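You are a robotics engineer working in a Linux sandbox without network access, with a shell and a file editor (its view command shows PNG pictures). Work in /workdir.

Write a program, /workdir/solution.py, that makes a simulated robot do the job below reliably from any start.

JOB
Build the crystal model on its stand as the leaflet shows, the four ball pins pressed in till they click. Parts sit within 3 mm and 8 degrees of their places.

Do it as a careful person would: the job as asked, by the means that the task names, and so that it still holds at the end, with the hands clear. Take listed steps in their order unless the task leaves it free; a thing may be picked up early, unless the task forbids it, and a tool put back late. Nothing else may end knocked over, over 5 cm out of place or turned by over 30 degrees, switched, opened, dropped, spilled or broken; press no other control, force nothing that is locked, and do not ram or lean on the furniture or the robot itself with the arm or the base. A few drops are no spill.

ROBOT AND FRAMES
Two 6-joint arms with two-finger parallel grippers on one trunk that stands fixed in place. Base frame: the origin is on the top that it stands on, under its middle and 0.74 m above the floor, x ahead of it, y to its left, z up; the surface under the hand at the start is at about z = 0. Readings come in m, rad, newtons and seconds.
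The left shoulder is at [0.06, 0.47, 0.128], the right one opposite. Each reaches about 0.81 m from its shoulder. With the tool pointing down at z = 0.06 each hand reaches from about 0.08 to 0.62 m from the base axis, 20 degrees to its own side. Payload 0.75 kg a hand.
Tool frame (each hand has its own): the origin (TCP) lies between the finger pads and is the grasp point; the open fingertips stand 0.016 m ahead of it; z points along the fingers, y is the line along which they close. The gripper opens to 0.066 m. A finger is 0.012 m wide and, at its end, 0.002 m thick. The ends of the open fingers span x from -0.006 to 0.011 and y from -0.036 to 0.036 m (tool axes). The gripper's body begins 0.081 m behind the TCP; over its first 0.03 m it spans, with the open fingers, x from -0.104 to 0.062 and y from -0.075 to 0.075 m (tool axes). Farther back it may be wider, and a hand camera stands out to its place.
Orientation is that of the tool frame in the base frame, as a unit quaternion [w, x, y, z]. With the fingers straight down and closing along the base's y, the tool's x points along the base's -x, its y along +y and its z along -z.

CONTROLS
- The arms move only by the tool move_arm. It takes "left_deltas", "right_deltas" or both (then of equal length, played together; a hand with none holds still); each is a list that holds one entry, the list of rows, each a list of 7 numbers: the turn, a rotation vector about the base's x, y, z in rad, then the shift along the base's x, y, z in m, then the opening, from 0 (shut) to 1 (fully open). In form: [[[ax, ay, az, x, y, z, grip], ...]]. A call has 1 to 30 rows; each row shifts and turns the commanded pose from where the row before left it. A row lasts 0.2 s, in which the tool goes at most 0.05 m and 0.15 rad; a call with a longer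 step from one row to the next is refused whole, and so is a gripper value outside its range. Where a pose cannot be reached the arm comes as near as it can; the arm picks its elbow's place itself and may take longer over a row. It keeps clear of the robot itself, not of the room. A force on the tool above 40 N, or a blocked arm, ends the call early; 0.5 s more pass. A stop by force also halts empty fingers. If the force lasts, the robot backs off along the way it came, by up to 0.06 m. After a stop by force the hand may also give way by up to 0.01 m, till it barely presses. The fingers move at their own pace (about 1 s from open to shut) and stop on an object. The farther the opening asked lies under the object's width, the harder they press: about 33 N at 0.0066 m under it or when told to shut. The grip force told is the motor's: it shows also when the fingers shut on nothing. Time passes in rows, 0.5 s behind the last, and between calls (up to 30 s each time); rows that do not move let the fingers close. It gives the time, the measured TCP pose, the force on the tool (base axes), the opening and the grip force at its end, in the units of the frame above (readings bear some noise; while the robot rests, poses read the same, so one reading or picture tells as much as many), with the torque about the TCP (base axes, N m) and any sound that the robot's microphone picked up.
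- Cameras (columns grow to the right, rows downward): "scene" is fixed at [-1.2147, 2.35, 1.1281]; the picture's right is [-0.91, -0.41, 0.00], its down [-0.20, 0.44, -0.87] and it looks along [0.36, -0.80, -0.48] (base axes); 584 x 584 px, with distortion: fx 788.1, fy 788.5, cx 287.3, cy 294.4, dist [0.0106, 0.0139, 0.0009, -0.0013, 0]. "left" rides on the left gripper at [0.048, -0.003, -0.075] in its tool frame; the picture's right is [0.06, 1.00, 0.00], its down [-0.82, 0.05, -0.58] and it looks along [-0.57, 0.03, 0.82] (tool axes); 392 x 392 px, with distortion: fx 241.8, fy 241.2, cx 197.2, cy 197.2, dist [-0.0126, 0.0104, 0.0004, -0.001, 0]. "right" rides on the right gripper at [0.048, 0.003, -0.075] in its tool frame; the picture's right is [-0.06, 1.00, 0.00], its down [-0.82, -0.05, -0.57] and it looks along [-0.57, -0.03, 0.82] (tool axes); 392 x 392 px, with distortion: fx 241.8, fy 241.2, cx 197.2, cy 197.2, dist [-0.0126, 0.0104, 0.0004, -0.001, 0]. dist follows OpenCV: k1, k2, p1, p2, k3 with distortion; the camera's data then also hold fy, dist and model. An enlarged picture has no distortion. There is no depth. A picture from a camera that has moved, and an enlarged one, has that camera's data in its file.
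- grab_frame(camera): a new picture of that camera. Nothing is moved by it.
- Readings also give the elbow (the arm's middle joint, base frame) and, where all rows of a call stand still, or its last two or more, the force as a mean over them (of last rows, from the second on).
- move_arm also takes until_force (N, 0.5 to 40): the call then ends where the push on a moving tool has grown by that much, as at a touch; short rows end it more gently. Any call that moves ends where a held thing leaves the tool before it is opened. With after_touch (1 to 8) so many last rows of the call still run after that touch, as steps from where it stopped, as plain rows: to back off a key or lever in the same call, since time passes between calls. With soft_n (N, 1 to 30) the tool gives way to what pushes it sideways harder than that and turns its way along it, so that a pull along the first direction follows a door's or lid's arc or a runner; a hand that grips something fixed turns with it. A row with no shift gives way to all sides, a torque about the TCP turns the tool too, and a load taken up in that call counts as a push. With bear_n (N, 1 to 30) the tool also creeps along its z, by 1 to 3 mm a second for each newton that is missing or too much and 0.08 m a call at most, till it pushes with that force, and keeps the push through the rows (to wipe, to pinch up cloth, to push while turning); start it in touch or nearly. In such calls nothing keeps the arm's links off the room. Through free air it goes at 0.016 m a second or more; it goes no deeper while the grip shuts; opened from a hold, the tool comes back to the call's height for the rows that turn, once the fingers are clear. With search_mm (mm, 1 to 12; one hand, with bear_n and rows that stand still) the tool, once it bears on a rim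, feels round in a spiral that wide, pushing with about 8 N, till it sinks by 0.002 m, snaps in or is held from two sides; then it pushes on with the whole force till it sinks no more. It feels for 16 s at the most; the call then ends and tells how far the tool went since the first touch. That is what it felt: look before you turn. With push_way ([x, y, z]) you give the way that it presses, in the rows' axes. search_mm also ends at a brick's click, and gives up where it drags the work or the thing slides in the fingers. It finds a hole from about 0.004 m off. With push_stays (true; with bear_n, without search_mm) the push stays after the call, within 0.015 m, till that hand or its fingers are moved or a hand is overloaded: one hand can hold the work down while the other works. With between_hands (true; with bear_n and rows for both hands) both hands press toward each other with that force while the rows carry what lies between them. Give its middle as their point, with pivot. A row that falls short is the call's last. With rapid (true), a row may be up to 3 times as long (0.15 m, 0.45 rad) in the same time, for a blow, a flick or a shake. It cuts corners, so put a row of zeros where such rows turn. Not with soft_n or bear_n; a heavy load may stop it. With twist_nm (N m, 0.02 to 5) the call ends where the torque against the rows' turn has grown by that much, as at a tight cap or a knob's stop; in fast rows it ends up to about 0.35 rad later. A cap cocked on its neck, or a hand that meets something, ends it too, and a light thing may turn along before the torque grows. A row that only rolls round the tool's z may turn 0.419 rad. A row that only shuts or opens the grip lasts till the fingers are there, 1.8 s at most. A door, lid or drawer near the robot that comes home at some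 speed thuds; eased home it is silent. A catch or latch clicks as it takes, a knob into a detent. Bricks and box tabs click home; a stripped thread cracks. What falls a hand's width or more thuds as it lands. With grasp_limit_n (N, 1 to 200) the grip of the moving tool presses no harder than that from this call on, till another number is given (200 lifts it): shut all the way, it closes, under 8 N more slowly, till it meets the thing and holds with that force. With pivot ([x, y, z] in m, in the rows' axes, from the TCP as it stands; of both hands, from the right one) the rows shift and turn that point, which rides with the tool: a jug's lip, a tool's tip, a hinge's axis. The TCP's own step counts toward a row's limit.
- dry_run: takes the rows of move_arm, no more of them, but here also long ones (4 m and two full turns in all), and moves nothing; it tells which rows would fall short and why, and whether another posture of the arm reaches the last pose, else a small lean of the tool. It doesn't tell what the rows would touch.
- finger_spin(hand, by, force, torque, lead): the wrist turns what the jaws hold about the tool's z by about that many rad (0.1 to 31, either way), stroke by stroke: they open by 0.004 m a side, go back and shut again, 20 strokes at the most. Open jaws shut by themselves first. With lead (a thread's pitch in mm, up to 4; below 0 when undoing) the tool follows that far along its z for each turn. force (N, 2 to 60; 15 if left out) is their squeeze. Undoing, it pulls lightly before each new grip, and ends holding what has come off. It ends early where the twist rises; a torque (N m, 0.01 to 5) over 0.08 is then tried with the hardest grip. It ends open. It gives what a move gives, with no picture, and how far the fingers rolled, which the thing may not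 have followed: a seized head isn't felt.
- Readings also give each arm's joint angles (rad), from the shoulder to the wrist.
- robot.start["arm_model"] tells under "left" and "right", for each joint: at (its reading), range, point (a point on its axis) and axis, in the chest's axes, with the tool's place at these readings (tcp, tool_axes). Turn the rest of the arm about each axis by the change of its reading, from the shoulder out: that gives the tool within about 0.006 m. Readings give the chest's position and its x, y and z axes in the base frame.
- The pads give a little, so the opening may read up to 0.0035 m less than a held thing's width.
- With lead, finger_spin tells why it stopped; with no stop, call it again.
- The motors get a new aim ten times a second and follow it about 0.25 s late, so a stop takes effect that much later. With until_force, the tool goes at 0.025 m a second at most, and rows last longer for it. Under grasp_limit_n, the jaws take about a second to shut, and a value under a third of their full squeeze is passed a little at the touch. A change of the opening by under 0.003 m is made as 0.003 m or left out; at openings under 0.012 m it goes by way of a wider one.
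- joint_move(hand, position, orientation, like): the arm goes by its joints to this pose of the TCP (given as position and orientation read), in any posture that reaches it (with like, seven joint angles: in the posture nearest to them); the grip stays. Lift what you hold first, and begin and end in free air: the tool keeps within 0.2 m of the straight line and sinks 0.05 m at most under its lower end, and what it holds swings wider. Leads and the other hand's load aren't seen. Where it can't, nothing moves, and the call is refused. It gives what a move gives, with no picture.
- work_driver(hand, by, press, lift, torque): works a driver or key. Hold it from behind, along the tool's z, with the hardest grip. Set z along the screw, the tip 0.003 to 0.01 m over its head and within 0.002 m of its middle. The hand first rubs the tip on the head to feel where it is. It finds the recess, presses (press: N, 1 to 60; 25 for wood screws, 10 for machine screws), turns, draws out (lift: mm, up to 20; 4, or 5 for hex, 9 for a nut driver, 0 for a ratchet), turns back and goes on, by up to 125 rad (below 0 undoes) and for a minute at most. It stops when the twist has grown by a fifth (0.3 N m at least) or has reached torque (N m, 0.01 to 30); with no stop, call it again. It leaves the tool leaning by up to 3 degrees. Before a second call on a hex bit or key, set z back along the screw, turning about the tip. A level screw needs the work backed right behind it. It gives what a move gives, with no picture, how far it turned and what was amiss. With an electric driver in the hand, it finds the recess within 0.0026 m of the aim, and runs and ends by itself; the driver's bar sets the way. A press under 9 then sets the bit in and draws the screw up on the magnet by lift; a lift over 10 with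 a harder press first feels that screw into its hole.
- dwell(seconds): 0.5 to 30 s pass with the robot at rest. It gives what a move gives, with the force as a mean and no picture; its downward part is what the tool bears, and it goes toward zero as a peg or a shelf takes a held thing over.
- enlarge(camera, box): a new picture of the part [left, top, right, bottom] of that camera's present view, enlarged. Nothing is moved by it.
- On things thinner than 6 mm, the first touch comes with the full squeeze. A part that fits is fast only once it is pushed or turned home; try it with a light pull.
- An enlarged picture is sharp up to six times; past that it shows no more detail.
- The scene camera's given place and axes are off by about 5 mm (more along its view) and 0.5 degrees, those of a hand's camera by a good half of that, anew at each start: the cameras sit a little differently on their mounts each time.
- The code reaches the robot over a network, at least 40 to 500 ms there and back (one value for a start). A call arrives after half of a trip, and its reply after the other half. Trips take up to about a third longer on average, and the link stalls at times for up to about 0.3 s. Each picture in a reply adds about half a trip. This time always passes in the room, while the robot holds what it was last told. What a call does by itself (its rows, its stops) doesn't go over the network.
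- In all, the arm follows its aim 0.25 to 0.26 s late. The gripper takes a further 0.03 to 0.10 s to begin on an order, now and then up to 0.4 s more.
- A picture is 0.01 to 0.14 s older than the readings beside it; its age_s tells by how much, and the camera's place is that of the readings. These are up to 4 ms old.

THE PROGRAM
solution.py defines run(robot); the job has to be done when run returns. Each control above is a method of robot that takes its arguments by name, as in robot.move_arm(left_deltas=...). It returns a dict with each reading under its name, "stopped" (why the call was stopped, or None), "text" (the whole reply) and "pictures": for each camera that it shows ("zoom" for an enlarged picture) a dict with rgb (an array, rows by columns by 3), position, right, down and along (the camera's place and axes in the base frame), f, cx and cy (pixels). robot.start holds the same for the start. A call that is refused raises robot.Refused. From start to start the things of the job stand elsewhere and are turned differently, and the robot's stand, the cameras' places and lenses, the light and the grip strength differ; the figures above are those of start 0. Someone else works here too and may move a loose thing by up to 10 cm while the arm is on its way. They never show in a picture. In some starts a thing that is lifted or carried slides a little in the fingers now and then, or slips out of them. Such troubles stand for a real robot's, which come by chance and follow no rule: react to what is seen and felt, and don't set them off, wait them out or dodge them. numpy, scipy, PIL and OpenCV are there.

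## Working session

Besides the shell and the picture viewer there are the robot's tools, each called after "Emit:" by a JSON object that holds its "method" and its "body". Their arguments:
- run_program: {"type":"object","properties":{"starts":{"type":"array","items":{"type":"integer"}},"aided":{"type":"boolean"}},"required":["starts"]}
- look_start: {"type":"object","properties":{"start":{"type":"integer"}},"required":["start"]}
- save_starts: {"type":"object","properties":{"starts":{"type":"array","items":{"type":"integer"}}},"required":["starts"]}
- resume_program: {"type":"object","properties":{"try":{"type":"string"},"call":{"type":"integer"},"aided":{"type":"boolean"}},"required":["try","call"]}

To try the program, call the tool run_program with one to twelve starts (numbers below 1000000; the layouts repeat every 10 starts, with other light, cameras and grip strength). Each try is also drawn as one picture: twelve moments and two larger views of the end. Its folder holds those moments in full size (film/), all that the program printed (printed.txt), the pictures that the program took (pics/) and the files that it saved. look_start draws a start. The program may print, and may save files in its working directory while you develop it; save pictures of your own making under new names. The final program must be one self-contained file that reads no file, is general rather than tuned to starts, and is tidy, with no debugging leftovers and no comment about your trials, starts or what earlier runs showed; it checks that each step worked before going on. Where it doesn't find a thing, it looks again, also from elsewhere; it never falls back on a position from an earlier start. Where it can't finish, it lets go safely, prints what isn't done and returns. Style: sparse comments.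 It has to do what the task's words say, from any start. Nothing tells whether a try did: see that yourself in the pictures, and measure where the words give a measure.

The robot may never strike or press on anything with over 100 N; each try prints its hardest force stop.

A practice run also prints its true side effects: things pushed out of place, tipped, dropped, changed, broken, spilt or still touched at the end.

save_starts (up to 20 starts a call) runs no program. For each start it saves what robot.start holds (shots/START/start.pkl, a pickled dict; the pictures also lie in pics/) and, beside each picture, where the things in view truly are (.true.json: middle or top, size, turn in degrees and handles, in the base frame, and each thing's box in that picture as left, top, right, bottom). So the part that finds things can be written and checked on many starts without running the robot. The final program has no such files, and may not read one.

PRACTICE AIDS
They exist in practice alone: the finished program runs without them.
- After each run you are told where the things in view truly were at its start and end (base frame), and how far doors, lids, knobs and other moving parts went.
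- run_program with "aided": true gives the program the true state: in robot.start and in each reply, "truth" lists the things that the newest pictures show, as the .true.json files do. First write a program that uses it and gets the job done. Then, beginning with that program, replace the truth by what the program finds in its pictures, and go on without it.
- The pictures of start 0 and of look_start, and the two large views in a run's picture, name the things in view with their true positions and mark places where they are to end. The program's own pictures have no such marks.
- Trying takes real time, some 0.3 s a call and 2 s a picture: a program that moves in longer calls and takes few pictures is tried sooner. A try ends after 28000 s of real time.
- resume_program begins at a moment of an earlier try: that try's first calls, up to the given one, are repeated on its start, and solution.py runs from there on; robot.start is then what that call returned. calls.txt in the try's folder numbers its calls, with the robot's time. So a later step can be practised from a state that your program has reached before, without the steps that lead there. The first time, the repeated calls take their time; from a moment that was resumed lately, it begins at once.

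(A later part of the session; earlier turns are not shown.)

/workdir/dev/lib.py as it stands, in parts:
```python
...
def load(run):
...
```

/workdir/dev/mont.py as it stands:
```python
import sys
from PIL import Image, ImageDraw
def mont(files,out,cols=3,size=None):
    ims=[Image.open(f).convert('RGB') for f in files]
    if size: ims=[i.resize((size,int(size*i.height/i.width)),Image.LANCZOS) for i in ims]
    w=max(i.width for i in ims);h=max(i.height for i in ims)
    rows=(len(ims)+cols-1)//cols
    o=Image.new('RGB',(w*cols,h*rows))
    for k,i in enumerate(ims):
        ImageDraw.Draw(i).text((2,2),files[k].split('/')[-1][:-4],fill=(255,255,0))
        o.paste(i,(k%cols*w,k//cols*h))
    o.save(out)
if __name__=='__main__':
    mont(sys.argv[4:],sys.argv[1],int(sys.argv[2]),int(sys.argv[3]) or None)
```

View /workdir/runs/027_start133/film.png

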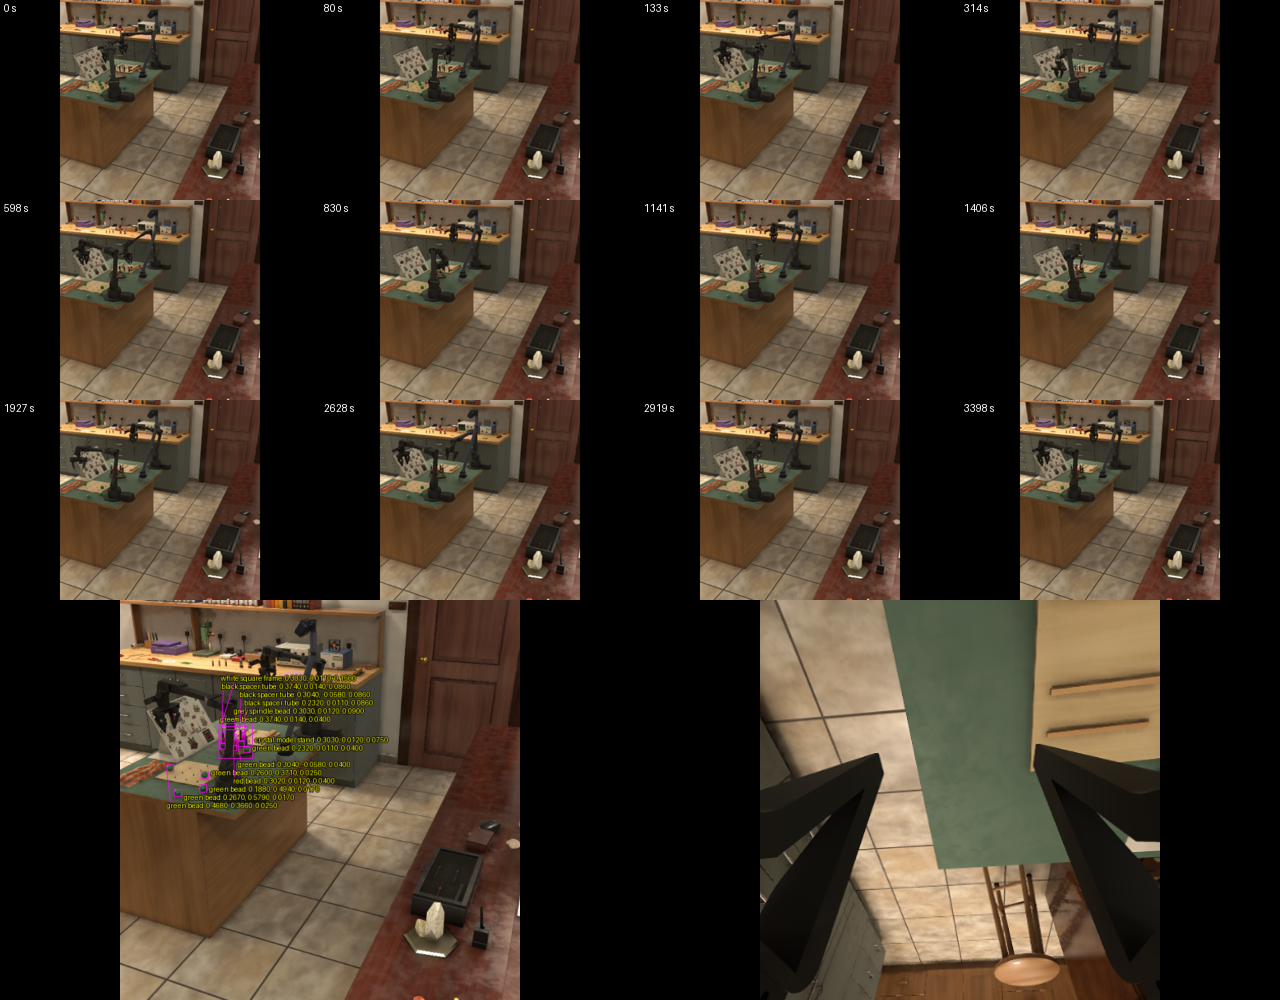

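```bash
cd /workdir && python - <<'EOF'
import glob,re,sys
sys.path.insert(0,'dev')
from mont import mont
fs=sorted(glob.glob('runs/027_start133/pics/*_zoom.png'),key=lambda f:int(f.split('/')[-1].split('_')[0]))
calls=[int(l.split()[0]) for l in open('runs/027_start133/calls.txt') if 'enlarge' in l]
print(len(fs),len(calls))
m=dict(zip(calls,fs))
sel=[c for c in calls if 624<=c<=666]
print([(c,m[c].split('/')[-1]) for c in sel])
mont([m[c] for c in (629,631,638,644,651,653,657,660,663)],'/tmp/f133.png',3,560)
EOF
sed -n '/^class Frame/,/^STEPS/p' solution.py; sed -n '/^class Bench/,/^def route/p' solution.py
```

```text
742 742
[(624, '680_zoom.png'), (629, '685_zoom.png'), (631, '687_zoom.png'), (632, '688_zoom.png'), (638, '694_zoom.png'), (644, '701_zoom.png'), (651, '708_zoom.png'), (653, '710_zoom.png'), (657, '714_zoom.png'), (659, '716_zoom.png'), (660, '717_zoom.png'), (662, '719_zoom.png'), (663, '720_zoom.png'), (665, '722_zoom.png'), (666, '723_zoom.png')]
class Frame(Kind):
    def spheres(self):
        bars = [beaded(a, b, 0.005, 0.006) for a, b in zip(CORNERS, np.roll(CORNERS, 1, 0))]
        return np.concatenate([np.c_[CORNERS, [0.008] * 4], *bars])

    def outline(self, eye):
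        lines, up = [], np.sign(eye[2]) * UP
        for middle in SOCKETS:
            along = 0.75 * np.cross(UP, middle)
            for out in unit([middle, -middle]):
                edge = middle + self.stem * out
                edge = edge - 0.0034 * up * np.sign(out @ (eye - edge))
                lines.append(line("white", edge - along, edge + along, out, 14))
        for c in CORNERS:
            lines += [ring("white", c + 0.0037 * up, 0.008, 28, lambda out: (out @ c > 0) & (out @ (eye - c) < 0)),
                      ring("white", c - 0.0037 * up, 0.008, 28, lambda out: (out @ c > 0.02) & (out @ (eye - c) > 0)),
                      ring("dark", c + self.foot * up, 0.005, 10)]
        return lines


GREEN = Bead("green bead", "green", 8, 0.016, ball=0.017)
RED = Bead("red bead", "red", 2, 0.0137, ball=0.015)
SPINDLE = Sleeve("grey spindle", "grey", 1, 0.0363, ball=0.012, stem=0.0065)
TUBE = Sleeve("black tube", "dark", 4, 0.03, stem=0.007)
PIN = Pin("ball pin", "red", 4, 0.078, ball=0.015, stem=0.00287)
PIN.width = 0.03
FRAME = Frame("white frame", "white", 1, 0.004, stem=0.004)
KINDS = GREEN, RED, SPINDLE, TUBE, PIN, FRAME
RADIUS = {"green": GREEN.ball, "red": RED.ball}
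STEPS = [(RED, CENTRE, 0.04), (SPINDLE, CENTRE, 0.09), (GREEN, CORNERS, 0.04), (PIN, SOCKETS, 0.09),
class Bench:
    """What is known of the things on the table. Fitted parts are kept in the stand's frame."""

    def __init__(self):
        self.stand = self.frame_rest = None
        self.loose, self.fitted, self.pegs = [], [], []
        self.furniture = {"mast": [solid(np.eye(4), (-0.005, 0, 0.2), (0, 0, 0.2), 0.055)]}

    @property
    def fixtures(self):
        return sum(self.furniture.values(), [])

    @property
    def site(self):
        return self.stand[:3, 3]

    @property
    def deck(self):
        return solid(self.stand, (0, 0, 0), (0.075, 0.075, DECK - 0.001))

    def set_arm(self, side, T):
        plate = [solid(T @ flat(0, 0, k * np.pi / 4), (0, 0, 0), (0.1025, 0.0425, 0.018)) for k in range(4)]
        self.furniture["arm", side] = plate + [solid(T, (0, 0, 0.07), (0, 0, 0.05), 0.07)]

    def set_tray(self, side, T):
        """The beads' tray on the left has pegs; the other has a rack and two rests."""
        if side == "left":
            fittings, self.pegs = [], [solid(T, peg, (0, 0, 0.021), 0.0028) for peg in PEGS]
        else:
            fittings = [solid(T, (x, -0.035, 0), (0.005, 0.07, 0.0165)) for x in (0.017, 0.073)]
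            fittings.append(solid(T, (-0.1, -0.027, 0), (0.015, 0.089, 0.0255)))
            self.frame_rest = T @ pose([0.045, -0.035, 0.021])
        self.furniture["tray", side] = fittings + [solid(T, (0, 0, 0), (0.135, 0.125, TRAY_TOP - 0.0015))]

    def set_leaflet(self, T):
        self.furniture["leaflet"] = [solid(T @ pose(R=about(1, 0.3)), (0.04, 0, 0.15), (0.042, 0.212, 0.16)),
                                     solid(T, (0.1, 0, 0), (0.08, 0.212, 0.06))]

    def on_stand(self):
        return [Part(part.kind, self.stand @ part.T) for part in self.fitted]

    def solids(self, without=None):
        solids = self.fixtures + self.pegs + [self.deck]
        solids += [solid(self.stand, rod, (0, 0, ROD_TOP - 0.003), 0.003) for rod in RODS]
        for part in self.loose + self.on_stand():
            if part is not without:
                solids += part_solids(part.kind, part.T)
        return solids

    def blockers(self, but_at=None):
        """Whatever may hide an edge, leaving out the part at one place."""
        return covering(part for part in self.loose + self.on_stand()
                        if but_at is None or norm(part.place - but_at) > 0.012)

    def before_stand(self, arm):
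        return covering(self.loose + ([Part(arm.held, arm.tool() @ arm.hold)] if arm.held else []))

    def forget(self, part):
        self.loose = [other for other in self.loose if other is not part]

    def missing(self, kind):
        return kind.count - sum(part.kind is kind for part in self.loose + self.fitted)

    def could_lie_at(self, X):
        taken = any(norm(part.place - X) < 0.018 and part.kind is not FRAME for part in self.loose + self.on_stand())
        highest = ROD_TOP if norm(X[:2] - self.stand[:2, 3]) < 0.08 else 0.1
        return (not taken and -0.1 < X[0] < 0.68 and abs(X[1]) < 0.72 and X[2] < highest
                and clearance(np.array([[*X, 0]]), self.fixtures) > 0.004)

    def cuts_model(self, centre):
        """Whether a ball at this centre would overlap a fitted one."""
        return any(norm(part.place - centre) < 0.026 for part in self.on_stand() if part.kind.layer in RADIUS)

    def surface_under(self, X):
        column = np.array(lattice([X[0]], [X[1]], (0, TRAY_TOP), -0.003))
        covered = np.sum(clearance(column[:, None], self.fixtures + [self.deck]) < 0)
        return np.array([X[0], X[1], (0, TRAY_TOP, DECK)[covered]])

    def threaded(self, part):
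        """Whether a loose part is on a rod or in a socket, where it cannot simply be picked up."""
        x = apply(inv(self.stand), part.place)
        holds = SOCKETS if part.kind is PIN else CENTRE if part.kind is FRAME else RODS
        return norm(x[:2] - holds[:, :2]).min() < 0.006 and (part.kind is not PIN or x[2] > 0.08)

    def move_stand(self, T):
        T = flat(*planar(T))
        for part in filter(self.threaded, self.loose):
            part.T = T @ inv(self.stand) @ part.T
        self.stand = T
        for fitted in self.on_stand():
            self.loose = [part for part in self.loose if norm(part.place - fitted.place) > 0.012]

    def review_balls(self, views, sure=2):
        """Brings the loose beads and pins up to date with these pictures."""
        for colour, level in BALL_LEVELS.items():
            known = [part for part in self.loose if part.kind.layer == colour]
            for part in known:
                rings = [view.values(colour, view.project(part.place + 0.009 * circle(8))) for view in views]
                shares = [np.mean(values > level) for values in rings if len(values) == 8]
                if len(shares) > 1 and max(shares) < 0.4:
                    self.loose.remove(part)
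            for centre, sightings in locate_balls(views, colour):
                same = [part for part in known if part in self.loose and norm(part.place - centre) < 0.018]
                wanted = sum(self.missing(kind) for kind in KINDS if kind.layer == colour) > 0
                if same and sightings >= sure:
                    same[0].T = pose(centre, same[0].T[:3, :3])
                elif (sightings >= sure or wanted) and self.could_lie_at(centre) and not self.cuts_model(centre):
                    self.loose.append(self.ball_part(views, colour, centre))

    def ball_part(self, views, colour, centre):
        if colour == "red":
            axis, score = shaft_of(views, centre, self.blockers(centre))
            if score > 0.125:
                return Part(PIN, pointing(centre, axis))
        return Part(RED if colour == "red" else GREEN, pose(centre))

    def look_for(self, kind, views, low, high):
        """Adds the spindles, tubes or frame that these pictures show most clearly, but no more than the kit has."""
        if kind is FRAME:
            guesses = list(frame_guesses(views, low, high))
        else:
            spots = [X for X in sleeve_guesses(views, kind, low, high) if self.could_lie_at(X + 0.023 * UP)]
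            guesses = [sleeve_at(views, kind, self.surface_under(X), self.blockers()) for X in spots]
        guesses += [self.stand @ pose(seat) for step, places, z in STEPS if step is kind for seat in places + z * UP]
        for _ in range(2):
            fits = [Fit(kind.outline, T, facing(views, T[:3, 3]), [0.1] * 3 + [0.004] * 3, 0.004, self.blockers())
                    for T in guesses]
            guesses = [fit.T for fit in fits if fit.support > 0.35]
        for fit in fits:
            fit.support = credit(fit, facing(views, fit.T[:3, 3]), kind)
        for fit in sorted(fits, key=lambda fit: -fit.support):
            if fit.support > 0.55 and self.could_lie_at(fit.T[:3, 3]):
                self.loose.append(Part(kind, fit.T, support=fit.support))
            if self.missing(kind) < 0:
                self.forget(min((part for part in self.loose if part.kind is kind), key=lambda part: part.support))


# ---------------------------------------------------------------- planning

def tool_turns():
    leans = [np.sin(lean) * circle(n) - np.cos(lean) * UP
             for lean, n in ((1e-6, 1), (0.17, 8), (0.34, 12), (0.5, 16), (0.65, 20), (0.79, 24))]
    rolls = about(2, np.arange(24) * np.pi / 12) @ np.diag([-1.0, 1, -1])
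    return (swing(-UP, np.concatenate(leans))[:, None] @ rolls).reshape(-1, 3, 3)


TURNS = tool_turns()
FLIP = np.diag([1.0, -1, -1, 1])
CRUISE, BACK_OFF, LIFT, HOVER = 0.172, 0.045, 0.04, 0.016
LEAST_ROOM, RELEASE_PLAY = 0.002, 0.009
PRESS_GAP, PRESSED = 0.008, np.array([PAD_X, 0, 0.0305])  # the opening, and the ball's place under the fingertips
# Where a part may be gripped, with a cost for each choice: how far from its middle, and how near the fingertips.
GRIP_SPOTS = {PIN: [(0, 0), (0.03, 2.5), (0.046, 2.5)], FRAME: [(0.011, 0), (0, 1.5)]}
DEPTHS = [(0.007, 0), (0.009, 0.7), (0.0115, 3), (0.0135, 8)]
FRAME_DEPTHS = [(0.0055, -2.5), (0.0065, -1.2), (0.0075, 0), (0.009, 1.5), *DEPTHS[2:]]

Goal = namedtuple("Goal", "T rise fall")  # a part's resting pose, the height it comes from, how far it may slide down
Grasp = namedtuple("Grasp", "cost hold tool gap depth width", defaults=[None] * 4)
Plan = namedtuple("Plan", "cost arm grasp goal T fall")


def strain(q):
    limits = np.exp((Q_LOW - q).clip(None, 0) / 0.08) + np.exp((q - Q_HIGH).clip(None, 0) / 0.08)
    return limits.sum(-1) + ((1.0 - q[..., 2]).clip(0) / 0.35) ** 2


def lean_cost(T):
    return (angle(T[..., :3, 2], -UP) / 0.8) ** 2


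def crowding(room):
    return np.where(room < LEAST_ROOM, np.inf, (np.clip(0.007 - room, 0, None) / 0.0025) ** 2)


def outward(arm, T):
    return unit((T[..., :3, 3] - arm.shoulder) * [1, 1, 0])


def slant(arm, T):
    """How much a way up has to lean away from the arm's own foot."""
    return 0.45 * np.clip((0.175 - norm(T[..., :2, 3] - arm.shoulder[:2])) / 0.04, 0, 1)


def lifted(arm, T):
    return shifted(T, LIFT * (UP + slant(arm, T)[..., None] * outward(arm, T)))


def foot_room(arm, q, gap):
    """Roughly how far the hand, where the robot believes it to be, is from the zone kept free around its foot."""
    hand = (lattice([0], (-gap / 2, gap / 2), [-0.018], 0.052) + lattice([0], (-0.023, 0.023), [-0.091], 0.084)
            + [[-0.088, 0, -0.107, 0.06]])
    X = placed(arm.chain(q - SAG * arm.gravity(q))[0], np.array(hand))
    return (np.hypot((norm(X[..., :2] - arm.shoulder[:2]) - 0.085).clip(0), X[..., 2] - 0.063) - X[..., 3]).min(-1)


def grip_choices(part, aside):
    """Tool orientations with their gripped points, and what speaks against each."""
    kind, axis, R = part.kind, part.T[:3, 2], TURNS
    if kind is FRAME:
        points, R = np.repeat(apply(part.T, SOCKETS), len(R), 0), np.tile(R, (4, 1, 1))
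        square = unit(points - part.place) * np.sign(np.sum((points - part.place) * R[:, :, 1], 1) + 1e-9)[:, None]
        points = points + aside * np.cross(axis, square) * np.sign(axis[2])
    else:
        along = np.sign(R[:, :, 2] @ axis) * (kind.foot - 0.015) * isinstance(kind, Sleeve) + aside
        points, square = part.place - np.outer(along, axis), unit(R[:, :, 1] - np.outer(R[:, :, 1] @ axis, axis))
    near = angle(R[:, :, 1], square) < 0.15
    R = np.where(near[:, None, None], swing(R[:, :, 1], square) @ R, R)
    cost = 10 * (R[:, :, 1] @ axis) ** 2
    if isinstance(kind, Bead):
        cost += 2 * (np.arccos(np.abs(R @ unit(LENS) @ axis)) - 0.7).clip(0, 0.6)
    keep = near | (kind.layer in RADIUS and not aside)
    return R[keep], points[keep], cost[keep]


def grasps(bench, arm, part):
    return [grasp for spot in GRIP_SPOTS.get(part.kind, [(0, 0)]) for grasp in grasps_at(bench, arm, part, *spot)]


def grasps_at(bench, arm, part, aside, dislike):
    R, points, base_cost = grip_choices(part, aside)
    for T in arm.failed_grasps:
        base_cost += (0.7 + 2.5 * (np.sum(R * T[:3, :3], (1, 2)) > 2.9)) * (norm(points - T[:3, 3]) < 0.022)
    kind, solids, own = part.kind, bench.solids(part), part_solids(part.kind, part.T)
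    width = 2 * kind.stem if aside else kind.width
    best, tools, sizes = np.full(len(R), np.inf), pose(points, R), np.zeros((len(R), 3))
    for depth, shallow in FRAME_DEPTHS if kind is FRAME else DEPTHS:
        T = pose(points - R @ [PAD_X, 0, depth], R)
        q, usable = arm.joints_for(np.array([T, backed(T, 0.02), backed(T, BACK_OFF), lifted(arm, T)]))
        for play, narrow in ((0.018, 0), (0.009, 1)):
            cost = base_cost + dislike + shallow + narrow + lean_cost(T) + strain(q).max(0)
            cost += ((0.012 - foot_room(arm, q, width + play).min(0)).clip(0) / 0.007) ** 2
            i = np.flatnonzero(usable.all(0) & (cost < np.minimum(best, 40)))
            shut = placed(T[i], jaws(width))
            room = np.minimum(clearance(hand_spheres(arm, q[:, i], width + play), solids, 0.008).min(0),
                              clearance(shut, solids, 0.008))
            cost = cost[i] + crowding(room - (clearance(shut, own, 0.002) < -0.0015))
            i, cost = i[cost < best[i]], cost[cost < best[i]]
            best[i], tools[i], sizes[i] = cost, T[i], (width + play, depth, width)
    holds = inv(tools) @ part.T
    if kind.flips:
        holds[holds[:, 2, 2] > 0] @= FLIP
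    return [Grasp(best[i], holds[i], tools[i], *sizes[i]) for i in np.flatnonzero(np.isfinite(best))]


def best_plan(bench, arm, kind, grasp_list, goals):
    """The cheapest way to bring a part, in one of these grasps, to one of these goals; None if there is none."""
    if not grasp_list:
        return None
    n = 4 if kind is FRAME else 24
    rests = np.array([goal.T for goal in goals])[:, None] @ flat(0, 0, np.arange(n) * 2 * np.pi / n)
    holds = inv(np.array([grasp.hold for grasp in grasp_list]))
    reserve = grasp_list[0].tool is not None  # a part that is yet to be gripped will not sit quite as planned
    g, s, y = np.nonzero(np.einsum("syi,gi->gsy", rests[..., 2, :3], holds[:, :3, 2]) < -0.48 - 0.1 * reserve)
    tools = rests[s, y] @ holds[g]
    rises, falls = np.array([goal[1:] for goal in goals])[s].T
    costs, interim = np.array([grasp.cost for grasp in grasp_list])[g] + lean_cost(tools), goals[0].rise == LIFT
    if kind in (PIN, TUBE, SPINDLE):
        costs += (3 if interim else 40) * (holds[g, 2, 0] + 0.03).clip(0, 0.3)  # seen end on by the camera
    order, solids, best = np.argsort(costs), bench.solids(), None

    def column(i, heights):
        return arm.joints_for(shifted(tools[i], heights[..., None] * UP))

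    def room_at(q):
        return clearance(hand_spheres(arm, q, kind.width + RELEASE_PLAY), solids, 0.012) - 0.0015 * (1 + reserve)

    def unseen(i):
        sight = np.linspace(apply(tools[i], LENS), apply(rests[s[i], y[i]], -0.4 * kind.foot * UP), 16, axis=1)
        return clearance(np.insert(sight + rises[i, None, None] * UP, 3, 0.006, -1), solids, 0.001) < 0

    for i in np.array_split(order, len(order) // 1500 + 1):
        if not len(i) or best and costs[i[0]] > best.cost - 0.3:
            break
        q, usable = column(i, np.array([falls[i], rises[i]]))
        i, q = i[usable.all(0)], q[:, usable.all(0)]
        costs[i] += 0 if interim else 2.5 * unseen(i)
        rough = costs[i] + strain(q).max(0) + crowding(room_at(q[0]))
        i = i[np.argsort(rough)[:min(80, np.isfinite(rough).sum())]]
        if not len(i):
            continue
        heights = np.linspace(rises[i], 0, 14)
        q, usable = column(i, heights)
        total = costs[i] + np.maximum.accumulate(strain(q) + crowding(room_at(q) * usable))
        total += heights / 0.001 if interim else (heights / 0.06) ** 2
        total[heights > falls[i] + 1e-6] = np.inf
        level, j = np.unravel_index(total.argmin(), total.shape)
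        if total[level, j] < (best.cost if best else np.inf):
            k = i[j]
            best = Plan(total[level, j], arm, grasp_list[g[k]], goals[s[k]], rests[s[k], y[k]], heights[level, j])
    return best


def resting_goals(bench, kind, giver, taker, hold=None):
    """Ways to leave a part on the table so that the taker can grip it well: standing, lying, or as it is held."""
    attitudes = [] if kind is PIN else [(pose(kind.foot * UP), (0.4, -0.4) if kind is FRAME else (0,))]
    if kind is FRAME:
        yield Goal(bench.frame_rest, LIFT, 0.013)
    else:
        lying = pose(max(kind.ball, kind.stem) * UP, about(1, -1.41 if kind is PIN else -np.pi / 2))
        attitudes.append((lying, (-0.8, -0.35, 0.35, 0.8)))
    for lean in () if hold is None else (0.6, -0.6) if kind is FRAME and abs(hold[2, 2]) < 0.5 else (0,):
        hanging = FLIP @ pose(R=about(0, lean) @ hold[:3, :3])
        attitudes.append((shifted(hanging, -lowest(placed(hanging, kind.spheres())) * UP), (np.pi,)))
    x, y = (values.ravel() for values in np.meshgrid(np.arange(0.055, 0.47, 0.015), np.arange(-0.36, 0.37, 0.015)))
    away = np.arctan2(y - taker.shoulder[1], x - taker.shoulder[0])
    off_table = [(shifted(T, UP), *shape) for T, *shape in bench.solids()]
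    for attitude, turns in attitudes:
        rests = np.concatenate([flat(x, y, away + turn) @ attitude for turn in turns])
        room = clearance(placed(shifted(rests, UP), kind.spheres()), off_table, 0.05)
        cost = np.where(room < 0.012, np.inf, ((0.05 - room) / 0.03) ** 2)
        cost += (np.clip(0.22 - norm(rests[:, :2, 3] - bench.stand[:2, 3]), 0, None) / 0.08) ** 2
        cost += (np.clip(0.2 - norm(rests[:, :2, 3]), 0, None) / 0.07) ** 2
        for arm in (giver, taker):
            cost += ((norm(rests[:, :2, 3] - arm.shoulder[:2]) - 0.38) / 0.13) ** 2
        for _ in range(8):
            T = rests[cost.argmin()]
            if np.isfinite(cost.min()):
                yield Goal(T, LIFT, 0.013)
            cost[(norm(rests[:, :3, 3] - T[:3, 3]) < 0.05) & (norm(rests[:, :3, 1] - T[:3, 1]) < 0.3)] = np.inf


def pressing_pose(bench, arms, pin):
    """An arm and a tool pose that set both fingertips on top of a pin's ball."""
    R, options = TURNS[TURNS[:, 2, 2] < -0.9], []
    T = pose(pin.place - R @ PRESSED, R)
    for rank, arm in enumerate(arms):
        q, usable = arm.joints_for(np.array([T, shifted(T, 0.03 * UP)]))
        room = clearance(hand_spheres(arm, q[0], PRESS_GAP), bench.solids(pin)) * usable.all(0)
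        cost = rank + 8 * lean_cost(T) + 2 * strain(q).max(0) + crowding(room - 0.005) + 0.1 * norm(q[0] - arm.q)
        options.append((cost.min(), rank, arm, T[cost.argmin()]))
    if not np.isfinite(min(options)[0]):
        raise Halt("the pin cannot be reached from above")
    return min(options)[2:]


def viewpoint(bench, arm, X, distances, penalty, pitches=(0.2, 0.38)):
    """Joint readings from which the hand's camera has X in plain view; penalty rates the directions from X."""
    rays = [about(0, side) @ about(1, -pitch) @ UP for pitch in pitches for side in (-0.33, 0, 0.33)
            if pitch < 0.25 or not side and not arm.held]
    spots = np.array([LENS + distance * ray for distance in distances for ray in rays])
    R = np.repeat(TURNS[::2], len(spots), 0)
    T = pose(X - (R @ np.tile(spots, (len(TURNS[::2]), 1))[..., None])[..., 0], R)
    q, usable = arm.joints_for(T)
    usable &= T[:, 2, 3] > CRUISE + 0.012
    q, eyes, solids = q[usable], apply(T[usable], LENS), bench.solids()
    cost = penalty(unit(eyes - X)) + 5 * norm(eyes - X) + 2 * strain(q) + norm((q - arm.q) * [1, 1, 1, 0.5, 0.5, 0.3])
    for i in np.array_split(np.argsort(cost), len(cost) // 40 + 1):
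        spheres = hand_spheres(arm, q[i], arm.gap, True)
        sight = X + unit(eyes[i] - X)[:, None] * np.linspace(0.085, 0.25, 20)[:, None]
        plain = clearance(np.insert(sight, 3, 0.012, -1), bench.fixtures) > 0
        good = plain & (clearance(spheres, solids) > 0.02) & (lowest(spheres) > CRUISE - 0.005)
        if good.any():
            return q[i[good.argmax()]]
    raise Halt("there is no viewpoint")


def route(bench, arm, goal):
```

View /tmp/f133.png

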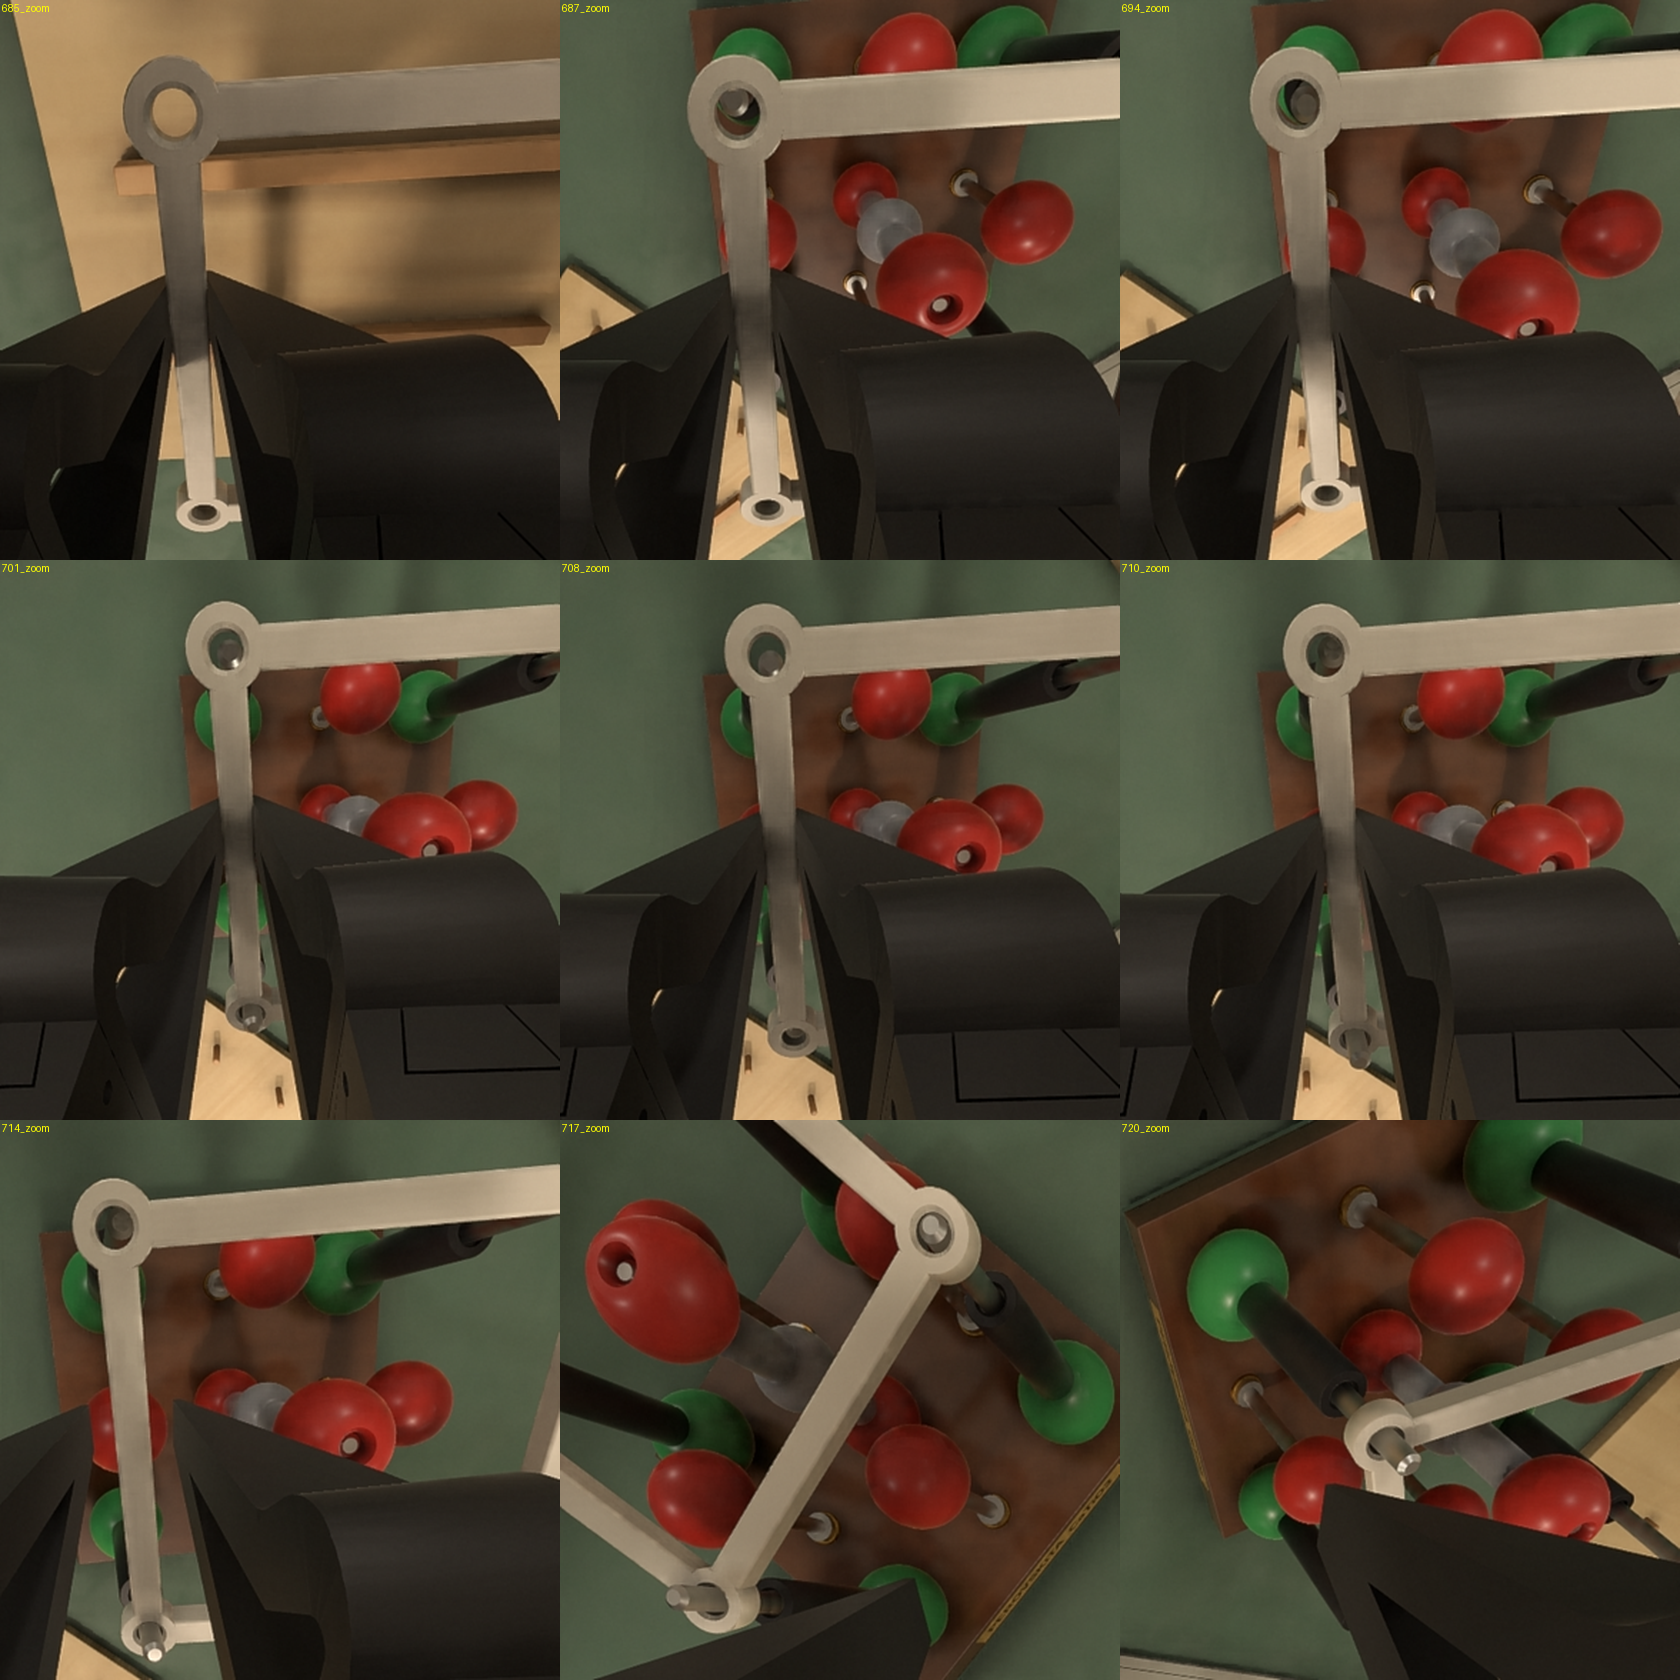

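```bash
cd /workdir && python - <<'EOF'
import glob,re,sys
sys.path.insert(0,'dev')
from mont import mont
fs=sorted(glob.glob('runs/027_start133/pics/*_zoom.png'),key=lambda f:int(f.split('/')[-1].split('_')[0]))
calls=[int(l.split()[0]) for l in open('runs/027_start133/calls.txt') if 'enlarge' in l]
m=dict(zip(calls,fs))
mont([m[c] for c in (659,662,665,666,668,670,672,674,632)],'/tmp/f133b.png',3,584)
import json
for c in (624,629,631,638,644,651,653,657):
    j=json.load(open(m[c][:-4]+'.json')); print(c,{k:j[k] for k in j if k in('position','along','f')})
EOF
sed -n '/^def frame_guesses/,/^class Bench/p' solution.py; sed -n '/^class Fit/,/^class Kind/p' solution.py; sed -n '/^def fit_part/,/^def axis_of/p' solution.py | head -150; cat dev/x_ghost.py dev/x_drop.py
```

```text
624 {'position': [0.3447, -0.3343, 0.1458], 'along': [0.5894, -0.0466, -0.8065], 'f': 393.7}
629 {'position': [0.3458, -0.3363, 0.1408], 'along': [0.5987, -0.0351, -0.8002], 'f': 313.7}
631 {'position': [0.228, 0.0231, 0.2494], 'along': [0.3819, -0.4403, -0.8126], 'f': 310.5}
638 {'position': [0.2254, 0.0209, 0.2369], 'along': [0.3881, -0.436, -0.812], 'f': 310.5}
644 {'position': [0.2442, -0.0047, 0.2423], 'along': [0.2118, -0.1841, -0.9599], 'f': 273.0}
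651 {'position': [0.2381, -0.0069, 0.2501], 'along': [0.2711, -0.1652, -0.9483], 'f': 287.9}
653 {'position': [0.2379, -0.007, 0.2366], 'along': [0.2722, -0.1554, -0.9496], 'f': 287.9}
657 {'position': [0.2383, -0.0077, 0.2594], 'along': [0.2679, -0.1776, -0.947], 'f': 363.2}
def frame_guesses(views, low, high):
    def weight(x, y):
        off = np.abs(np.maximum(np.abs(x), np.abs(y)) - 0.05)
        return (off < 0.003) * 1.0 - (np.abs(off - 0.009) < 0.003)

    for z in (0.021, 0.013, 0.004):
        image, X = top_view(views, "white", z + 0.003, low, high)
        yield shifted(best_patch(image, X, weight, 0.09, np.radians(np.arange(0, 90, 3))), z * UP)


# ---------------------------------------------------------------- the bench

def lattice(xs, ys, zs, radius):
    return [[x, y, z, radius] for x in xs for y in ys for z in zs]


def finger_spheres():
    for z in (0.0155, 0.011, 0.005, -0.002, -0.011, -0.022, -0.036, -0.052, -0.07):
        radius = 0.001 + 0.13 * (0.016 - z)
        wide = 0.0053 + 0.262 * (0.016 - z) - 0.8 * radius
        yield from lattice(PAD_X + np.array([-wide, 0, wide]), [radius], [z], radius)


PAD_X = 0.003
LENS = np.array([0.048, 0, -0.075])
FINGER = np.array(list(finger_spheres()))
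PALM = np.array(lattice((-0.017, 0.002, 0.021), np.linspace(-0.064, 0.064, 9), [-0.093], 0.014)
                + lattice([0], (-0.015, 0.015), (-0.13, -0.17), 0.036)
                + lattice((-0.047, -0.07, -0.093), (-0.01, 0.01), (-0.112, -0.138), 0.018)
                + [[0.052, 0, -0.083, 0.016]])
PEGS = np.array([[x, y, 0] for x in (-0.095, -0.03, 0.035) for y in (0.093, 0.031, -0.031, -0.093)][:-1])


def placed(T, spheres):
    centres = apply(T, spheres[:, :3])
    return np.concatenate([centres, np.broadcast_to(spheres[:, 3:], centres.shape[:-1] + (1,))], -1)


def lowest(spheres):
    return (spheres[..., 2] - spheres[..., 3]).min(-1)


def covering(parts):
    return np.concatenate([NOTHING, *(placed(part.T, part.kind.spheres()) for part in parts)]) + [0, 0, 0, 0.0015]


def jaws(gap):
    finger = FINGER + [0, gap / 2, 0, 0]
    return np.r_[finger, finger * [1, -1, 1, 1]]


def hand_spheres(arm, q, gap, loaded=False):
    """Spheres that cover the hand and the forearm at these joint readings."""
    load = [placed(arm.hold, arm.held.spheres())] if loaded and arm.held else []
    T, joints, _ = arm.chain(q + arm.bend(q))
    shares = np.linspace(0, 1, 8)[:, None]
    forearm = apply(arm.base(), joints[..., 3:4, :] * (1 - shares) + joints[..., 2:3, :] * shares)
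    forearm = np.concatenate([forearm, np.full(forearm.shape[:-1] + (1,), 0.04)], -1)
    hand = placed(arm.base() @ T, np.concatenate([jaws(gap), PALM, *load]))
    return np.concatenate([hand, forearm], -2)


def solid(T, centre, half=(0, 0, 0), radius=0.0):
    """A box with rounded edges; it also serves as a ball or a rod."""
    return T @ pose(centre), np.array(half, float), radius


def part_solids(kind, T):
    if kind is FRAME:
        bars = [solid(T, c, np.abs(np.cross(UP, c)) + [0, 0, 0.001], 0.003) for c in SOCKETS]
        return bars + [solid(T, c, (0.004, 0.004, 0), 0.004) for c in CORNERS]
    top = (kind.foot - kind.stem) * kind.flips
    bottom, square = kind.stem - kind.foot, 0.3 * kind.stem
    stem = solid(T, (top + bottom) / 2 * UP, square + (top - bottom) / 2 * UP, kind.stem - square)
    return [solid(T, (0, 0, 0), radius=kind.ball)] * (kind.ball > 0) + [stem] * (kind.stem > 0)


def clearance(spheres, solids, enough=0.03):
    """The room that each set of spheres has from the table and the solids."""
    every = spheres.reshape(-1, 4)
    room = np.minimum(every[:, 2] - every[:, 3] + 0.0015, enough)
    low, high = (np.ascontiguousarray((every[:, :3] + s * (every[:, 3:] + enough)).T) for s in (-1, 1))
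    for T, half, radius in solids:
        centre, extent = T[:3, 3], np.abs(T[:3, :3]) @ half + radius
        near = np.flatnonzero((low[2] < centre[2] + extent[2]) & (low[1] < centre[1] + extent[1])
                              & (high[1] > centre[1] - extent[1]) & (low[0] < centre[0] + extent[0])
                              & (high[0] > centre[0] - extent[0]))
        beyond = np.abs((every[near, :3] - centre) @ T[:3, :3]) - half
        distance = norm(beyond.clip(0)) + beyond.max(1).clip(None, 0) - radius - every[near, 3]
        room[near] = np.minimum(room[near], distance)
    return room.reshape(spheres.shape[:-1]).min(-1)


class Part:
    def __init__(self, kind, T, setbacks=0, support=1.0):
        self.kind, self.T, self.setbacks, self.support, self.doubted_by = kind, T, setbacks, support, None

    @property
    def place(self):
        return self.T[:3, 3]


class Bench:
class Fit:
    """Moves an outline onto the edges in the pictures, starting from a pose known to within a spread."""

    def __init__(self, outline, T, views, spread, reach=0.004, solids=None, start=None):
        guess, prior = T, np.diag(1 / np.asarray(spread, float) ** 2)
        T = guess if start is None else start
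        for scale in (1, 1, 0.6, 0.6, 0.35, 0.2, 0, 0):
            H, g, self.points, self.hits = np.zeros((6, 6)), np.zeros(6), 0, {}
            for view in views:
                for layer, X, uv, normal in traced(view, outline, T, solids):
                    depth = (X - view.eye) @ view.T[:3, 2]
                    pixels = max(2.5, scale * reach * view.f / depth.mean(), 0.0004 * view.f / depth.mean())
                    step, fall = edge_steps(view, layer, uv, normal, pixels)
                    plane = np.c_[normal * view.f, -np.sum(normal * (uv - view.centre), 1)] @ view.T[:3, :3].T
                    J = np.c_[np.cross(X - T[:3, 3], plane), plane] / depth[:, None]
                    w = np.clip(fall / 0.08 - 0.3, 0, 1) / (1 + (step / (0.45 * pixels)) ** 2) ** 2
                    H += J.T @ (J * w[:, None]) / (0.5 * pixels) ** 2
                    g += J.T @ (w * step) / (0.5 * pixels) ** 2
                    self.points += len(X)
                    self.hits[layer] = self.hits.get(layer, 0) + int(np.sum(w > 0.25))
            T = nudged(T, np.linalg.solve(H + prior, g - prior @ offset(T, guess)))
        self.T, self.information = T, H
        self.support = sum(self.hits.values()) / max(self.points, 25)


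def best_patch(image, X, weight, reach, yaws):
    """Where, and at which yaw, a pattern (+1 inside, -1 around it) fits a top view best."""
    cell = X[1, 0, 0] - X[0, 0, 0]
    k = np.arange(-int(reach / cell), int(reach / cell) + 1) * cell
    grid = np.stack(np.meshgrid(k, k, indexing="ij"), -1)
    known, values = np.isfinite(image).astype(np.float32), np.nan_to_num(image).astype(np.float32)
    best = (-np.inf, None)
    for yaw in yaws:
        kernel, score, share = weight(*np.moveaxis(grid @ about(2, yaw)[:2, :2], -1, 0)), 0, 1
        for sign in (1, -1):
            part = (kernel * sign > 0).astype(np.float32)
            total, count = (cv2.filter2D(a, -1, part / part.sum(), borderType=cv2.BORDER_CONSTANT)
                            for a in (values, known))
            score, share = score + sign * total / np.maximum(count, 0.05), np.minimum(share, count)
        score = score * np.sqrt(share.clip(0)) * (share > 0.2)
        i, j = np.unravel_index(score.argmax(), score.shape)
        if score[i, j] > best[0]:
            best = (score[i, j], flat(*X[i, j, :2], yaw))
    return best[1]


def rectangle(a, b, band=0.01):
    def weight(x, y):
        d = np.maximum(np.abs(x) - a, np.abs(y) - b)
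        return -np.sign(d) * (np.abs(d) < band)
    return weight, np.hypot(a + band, b + band)


# ---------------------------------------------------------------- the kit

CORNERS = circle(4) * 0.05 * np.sqrt(2)
SOCKETS = heading(np.arange(4) * np.pi / 2) * 0.05
CENTRE = np.zeros((1, 3))
RODS = np.r_[CORNERS, CENTRE]
TRAY_TOP, DECK, SOCKET_TOP, ROD_TOP = 0.009, 0.024, 0.0265, 0.151
ROD_ENDS = [ring("light", rod + 0.15 * UP, 0.0029) for rod in RODS]


def beaded(a, b, radius, spacing):
    n = int(norm(np.subtract(b, a)) / spacing) + 2
    return np.c_[np.linspace(a, b, n), np.full(n, radius)]


class Kind:
def fit_part(views, kind, T, turn, shift, solids=NOTHING):
    """Fits a part that may have turned and shifted about so far from the pose T."""
    if kind.layer not in RADIUS:
        return Fit(kind.outline, T, views, [min(turn, 0.08)] * 3 + [shift] * 3, 1.5 * shift, solids)
    return Fit(lambda eye: kind.outline(eye)[:1], T, views, [1e-4] * 3 + [shift] * 3, 1.5 * shift, solids)


def credit(fit, views, kind):
    """A fit's support, lessened where a black, grey or white part would look coloured, as shadows do."""
    X = apply(fit.T, kind.spheres()[:, :3])
    tints = [-tint for view in views for tint in view.values("grey", view.project(X))]
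    return fit.support - 2.5 * max(np.median(tints) - 0.1, 0) if tints and kind.layer not in RADIUS else fit.support


def aimed(T, axis):
    return pose(T[:3, 3], swing(T[:3, 2], axis) @ T[:3, :3])


def fit_held(view, kind, T, grip, cone):
    """The pose of a part that may have slid or turned about the grip, and whether it shows clearly."""
    if kind.layer not in RADIUS:
        turns = cone * np.array([0, -0.25, 0.25, -0.5, 0.5, -0.8, 0.8])
        guesses = [grip @ pose(R=about(1, turn)) @ inv(grip) @ T for turn in turns]
        guesses += [shifted(T, -slide * UP) for slide in (0.011, 0.017)]
        moved = [fit_part([view], kind, guess, 0.06, 0.003).T for guess in guesses]
        fits = [fit_part([view], kind, guess, 0.015, 0.001) for guess in [T, *moved]]
        fit = max(fits, key=lambda fit: fit.support - min(1.5 * norm(offset(fit.T, T) * [1, 1, 1, 8, 8, 8]), 0.12))
        end_on = kind is not FRAME and angle(view.eye - T[:3, 3], T[:3, 2]) < 0.25
        return (fit.T, True) if fit.support > 0.55 and not end_on else (T, False)
    fit = fit_part([view], kind, T, 0, 0.008 * cone)
    if fit.support < 0.45:
        return T, False
    near, far = (axis_of([view], kind, fit.T[:3, 3], T[:3, 2], width) for width in (0.04, cone))
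    axis, score = far if far[1] > near[1] + 0.06 else near
    return (aimed(fit.T, axis), True) if score > (0.33 if kind.flips else 0.38) else (fit.T, False)


def facing(views, X, n=6):
    """The nearest pictures that show a point."""
    showing = [view for view in views if view.sees(view.project(X + 0.012 * globe(12))).any()]
    return sorted(showing, key=lambda view: norm(view.eye - X) / view.f)[:n]


def sleeve_guesses(views, kind, low, high):
    """The places where the colour of a standing or lying spindle or tube shows in a top view."""
    peaks = []
    for z in (0.04, 0.012):
        image, X = top_view(views, kind.layer, z, low, high)
        image = np.nan_to_num(image, nan=np.nanmax(image)).astype(np.float32)
        raised = cv2.morphologyEx(image, cv2.MORPH_TOPHAT, cv2.getStructuringElement(cv2.MORPH_ELLIPSE, (19, 19)))
        raised = cv2.GaussianBlur(cv2.erode(raised, np.ones((3, 3))), (0, 0), 2)
        tops = (raised == cv2.dilate(raised, np.ones((15, 15)))) & (raised > 0.06)
        peaks += list(X[tops][np.argsort(-raised[tops])[:25]])
    return peaks


def sleeve_at(views, kind, X, solids):
    """The likeliest pose of a spindle or tube that stands or lies near a point of a surface."""
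    ways, feet, rest = circle(60), X * [1, 1, 0] + np.r_[CENTRE, 0.003 * circle(6)], X + max(kind.ball, kind.stem) * UP
    poses = [pointing(feet + (level + kind.foot) * UP, UP) for level in (0, TRAY_TOP, DECK)]
    poses += [pointing(rest + along * ways + aside * np.cross(UP, ways), unit(ways + 13 * kind.ball * UP))
              for along in (0, 0.008, 0.016, 0.024) for aside in (-0.005, 0, 0.005)]
    poses, views = np.concatenate(poses), facing(views, X)
    spine = np.linspace(-0.95, 0.95, 12) * kind.foot
    scores = streaks(views, kind.layer, apply(poses, spine[np.abs(spine) > kind.ball, None] * UP), kind.stem, solids)
    return poses[scores.argmax()]


def frame_guesses(views, low, high):
    def weight(x, y):
        off = np.abs(np.maximum(np.abs(x), np.abs(y)) - 0.05)
        return (off < 0.003) * 1.0 - (np.abs(off - 0.009) < 0.003)

    for z in (0.021, 0.013, 0.004):
        image, X = top_view(views, "white", z + 0.003, low, high)
        yield shifted(best_patch(image, X, weight, 0.09, np.radians(np.arange(0, 90, 3))), z * UP)


# ---------------------------------------------------------------- the bench

def lattice(xs, ys, zs, radius):
    return [[x, y, z, radius] for x in xs for y in ys for z in zs]


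def finger_spheres():
    for z in (0.0155, 0.011, 0.005, -0.002, -0.011, -0.022, -0.036, -0.052, -0.07):
        radius = 0.001 + 0.13 * (0.016 - z)
        wide = 0.0053 + 0.262 * (0.016 - z) - 0.8 * radius
        yield from lattice(PAD_X + np.array([-wide, 0, wide]), [radius], [z], radius)


PAD_X = 0.003
LENS = np.array([0.048, 0, -0.075])
FINGER = np.array(list(finger_spheres()))
PALM = np.array(lattice((-0.017, 0.002, 0.021), np.linspace(-0.064, 0.064, 9), [-0.093], 0.014)
                + lattice([0], (-0.015, 0.015), (-0.13, -0.17), 0.036)
                + lattice((-0.047, -0.07, -0.093), (-0.01, 0.01), (-0.112, -0.138), 0.018)
                + [[0.052, 0, -0.083, 0.016]])
PEGS = np.array([[x, y, 0] for x in (-0.095, -0.03, 0.035) for y in (0.093, 0.031, -0.031, -0.093)][:-1])


def placed(T, spheres):
    centres = apply(T, spheres[:, :3])
    return np.concatenate([centres, np.broadcast_to(spheres[:, 3:], centres.shape[:-1] + (1,))], -1)


def lowest(spheres):
    return (spheres[..., 2] - spheres[..., 3]).min(-1)


def covering(parts):
    return np.concatenate([NOTHING, *(placed(part.T, part.kind.spheres()) for part in parts)]) + [0, 0, 0, 0.0015]


def jaws(gap):
    finger = FINGER + [0, gap / 2, 0, 0]
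    return np.r_[finger, finger * [1, -1, 1, 1]]


def hand_spheres(arm, q, gap, loaded=False):
    """Spheres that cover the hand and the forearm at these joint readings."""
    load = [placed(arm.hold, arm.held.spheres())] if loaded and arm.held else []
    T, joints, _ = arm.chain(q + arm.bend(q))
    shares = np.linspace(0, 1, 8)[:, None]
    forearm = apply(arm.base(), joints[..., 3:4, :] * (1 - shares) + joints[..., 2:3, :] * shares)
    forearm = np.concatenate([forearm, np.full(forearm.shape[:-1] + (1,), 0.04)], -1)
    hand = placed(arm.base() @ T, np.concatenate([jaws(gap), PALM, *load]))
    return np.concatenate([hand, forearm], -2)


def solid(T, centre, half=(0, 0, 0), radius=0.0):
    """A box with rounded edges; it also serves as a ball or a rod."""
    return T @ pose(centre), np.array(half, float), radius


def part_solids(kind, T):
    if kind is FRAME:
        bars = [solid(T, c, np.abs(np.cross(UP, c)) + [0, 0, 0.001], 0.003) for c in SOCKETS]
        return bars + [solid(T, c, (0.004, 0.004, 0), 0.004) for c in CORNERS]
    top = (kind.foot - kind.stem) * kind.flips
    bottom, square = kind.stem - kind.foot, 0.3 * kind.stem
    stem = solid(T, (top + bottom) / 2 * UP, square + (top - bottom) / 2 * UP, kind.stem - square)
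    return [solid(T, (0, 0, 0), radius=kind.ball)] * (kind.ball > 0) + [stem] * (kind.stem > 0)


def clearance(spheres, solids, enough=0.03):
    """The room that each set of spheres has from the table and the solids."""
    every = spheres.reshape(-1, 4)
    room = np.minimum(every[:, 2] - every[:, 3] + 0.0015, enough)
    low, high = (np.ascontiguousarray((every[:, :3] + s * (every[:, 3:] + enough)).T) for s in (-1, 1))
def main(b):
    del STEPS[2:]
    survey = b.survey
    def planted():
        survey()
        s = [p for p in b.bench.loose if p.kind is SPINDLE][0]
        b.bench.loose += [Part(TUBE, shifted(s.T, 0.02 * w + 0.01 * UP)) for w in circle(4)]
    b.survey = planted
    try: b.build()
    except Halt as h: print('STOPPED', h)
    b.withdraw()
    print('missing', {k.name: b.bench.missing(k) for k in KINDS if b.bench.missing(k)})
_send = Arm.send
DROP = {}
def _dropping(s, moves):
    if not DROP:
        DROP['rng'] = g = np.random.default_rng(int(abs(s.robot.start['pictures']['left']['f']) * 1e4) + int(abs(s.robot.start['left_position'][1]) * 1e5))
        DROP.update({SPINDLE: int(g.random() < 0.7), TUBE: 1, FRAME: int(g.random() < 0.7), PIN: 1, GREEN: 1, RED: 0})
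    g, k = DROP['rng'], s.held
    if k and DROP[k] and len(moves) >= 9 and np.sum(moves[:, 5]) > 0.02 and g.random() < 0.6 / k.count:
        DROP[k] -= 1
        n = int(g.integers(3, len(moves)))
        _send(s, moves[:n])
        s.grip = (s.width + 0.006) / FULL_GAP; _send(s, np.zeros((2, 6)))
        s.grip = 0; _send(s, np.zeros((2, 6)))
        s.sync()
        note('INJECTED', k.name, s.tool()[:3, 3])
        raise Halt('dropped on purpose')
    _send(s, moves)
Arm.send = _dropping
```

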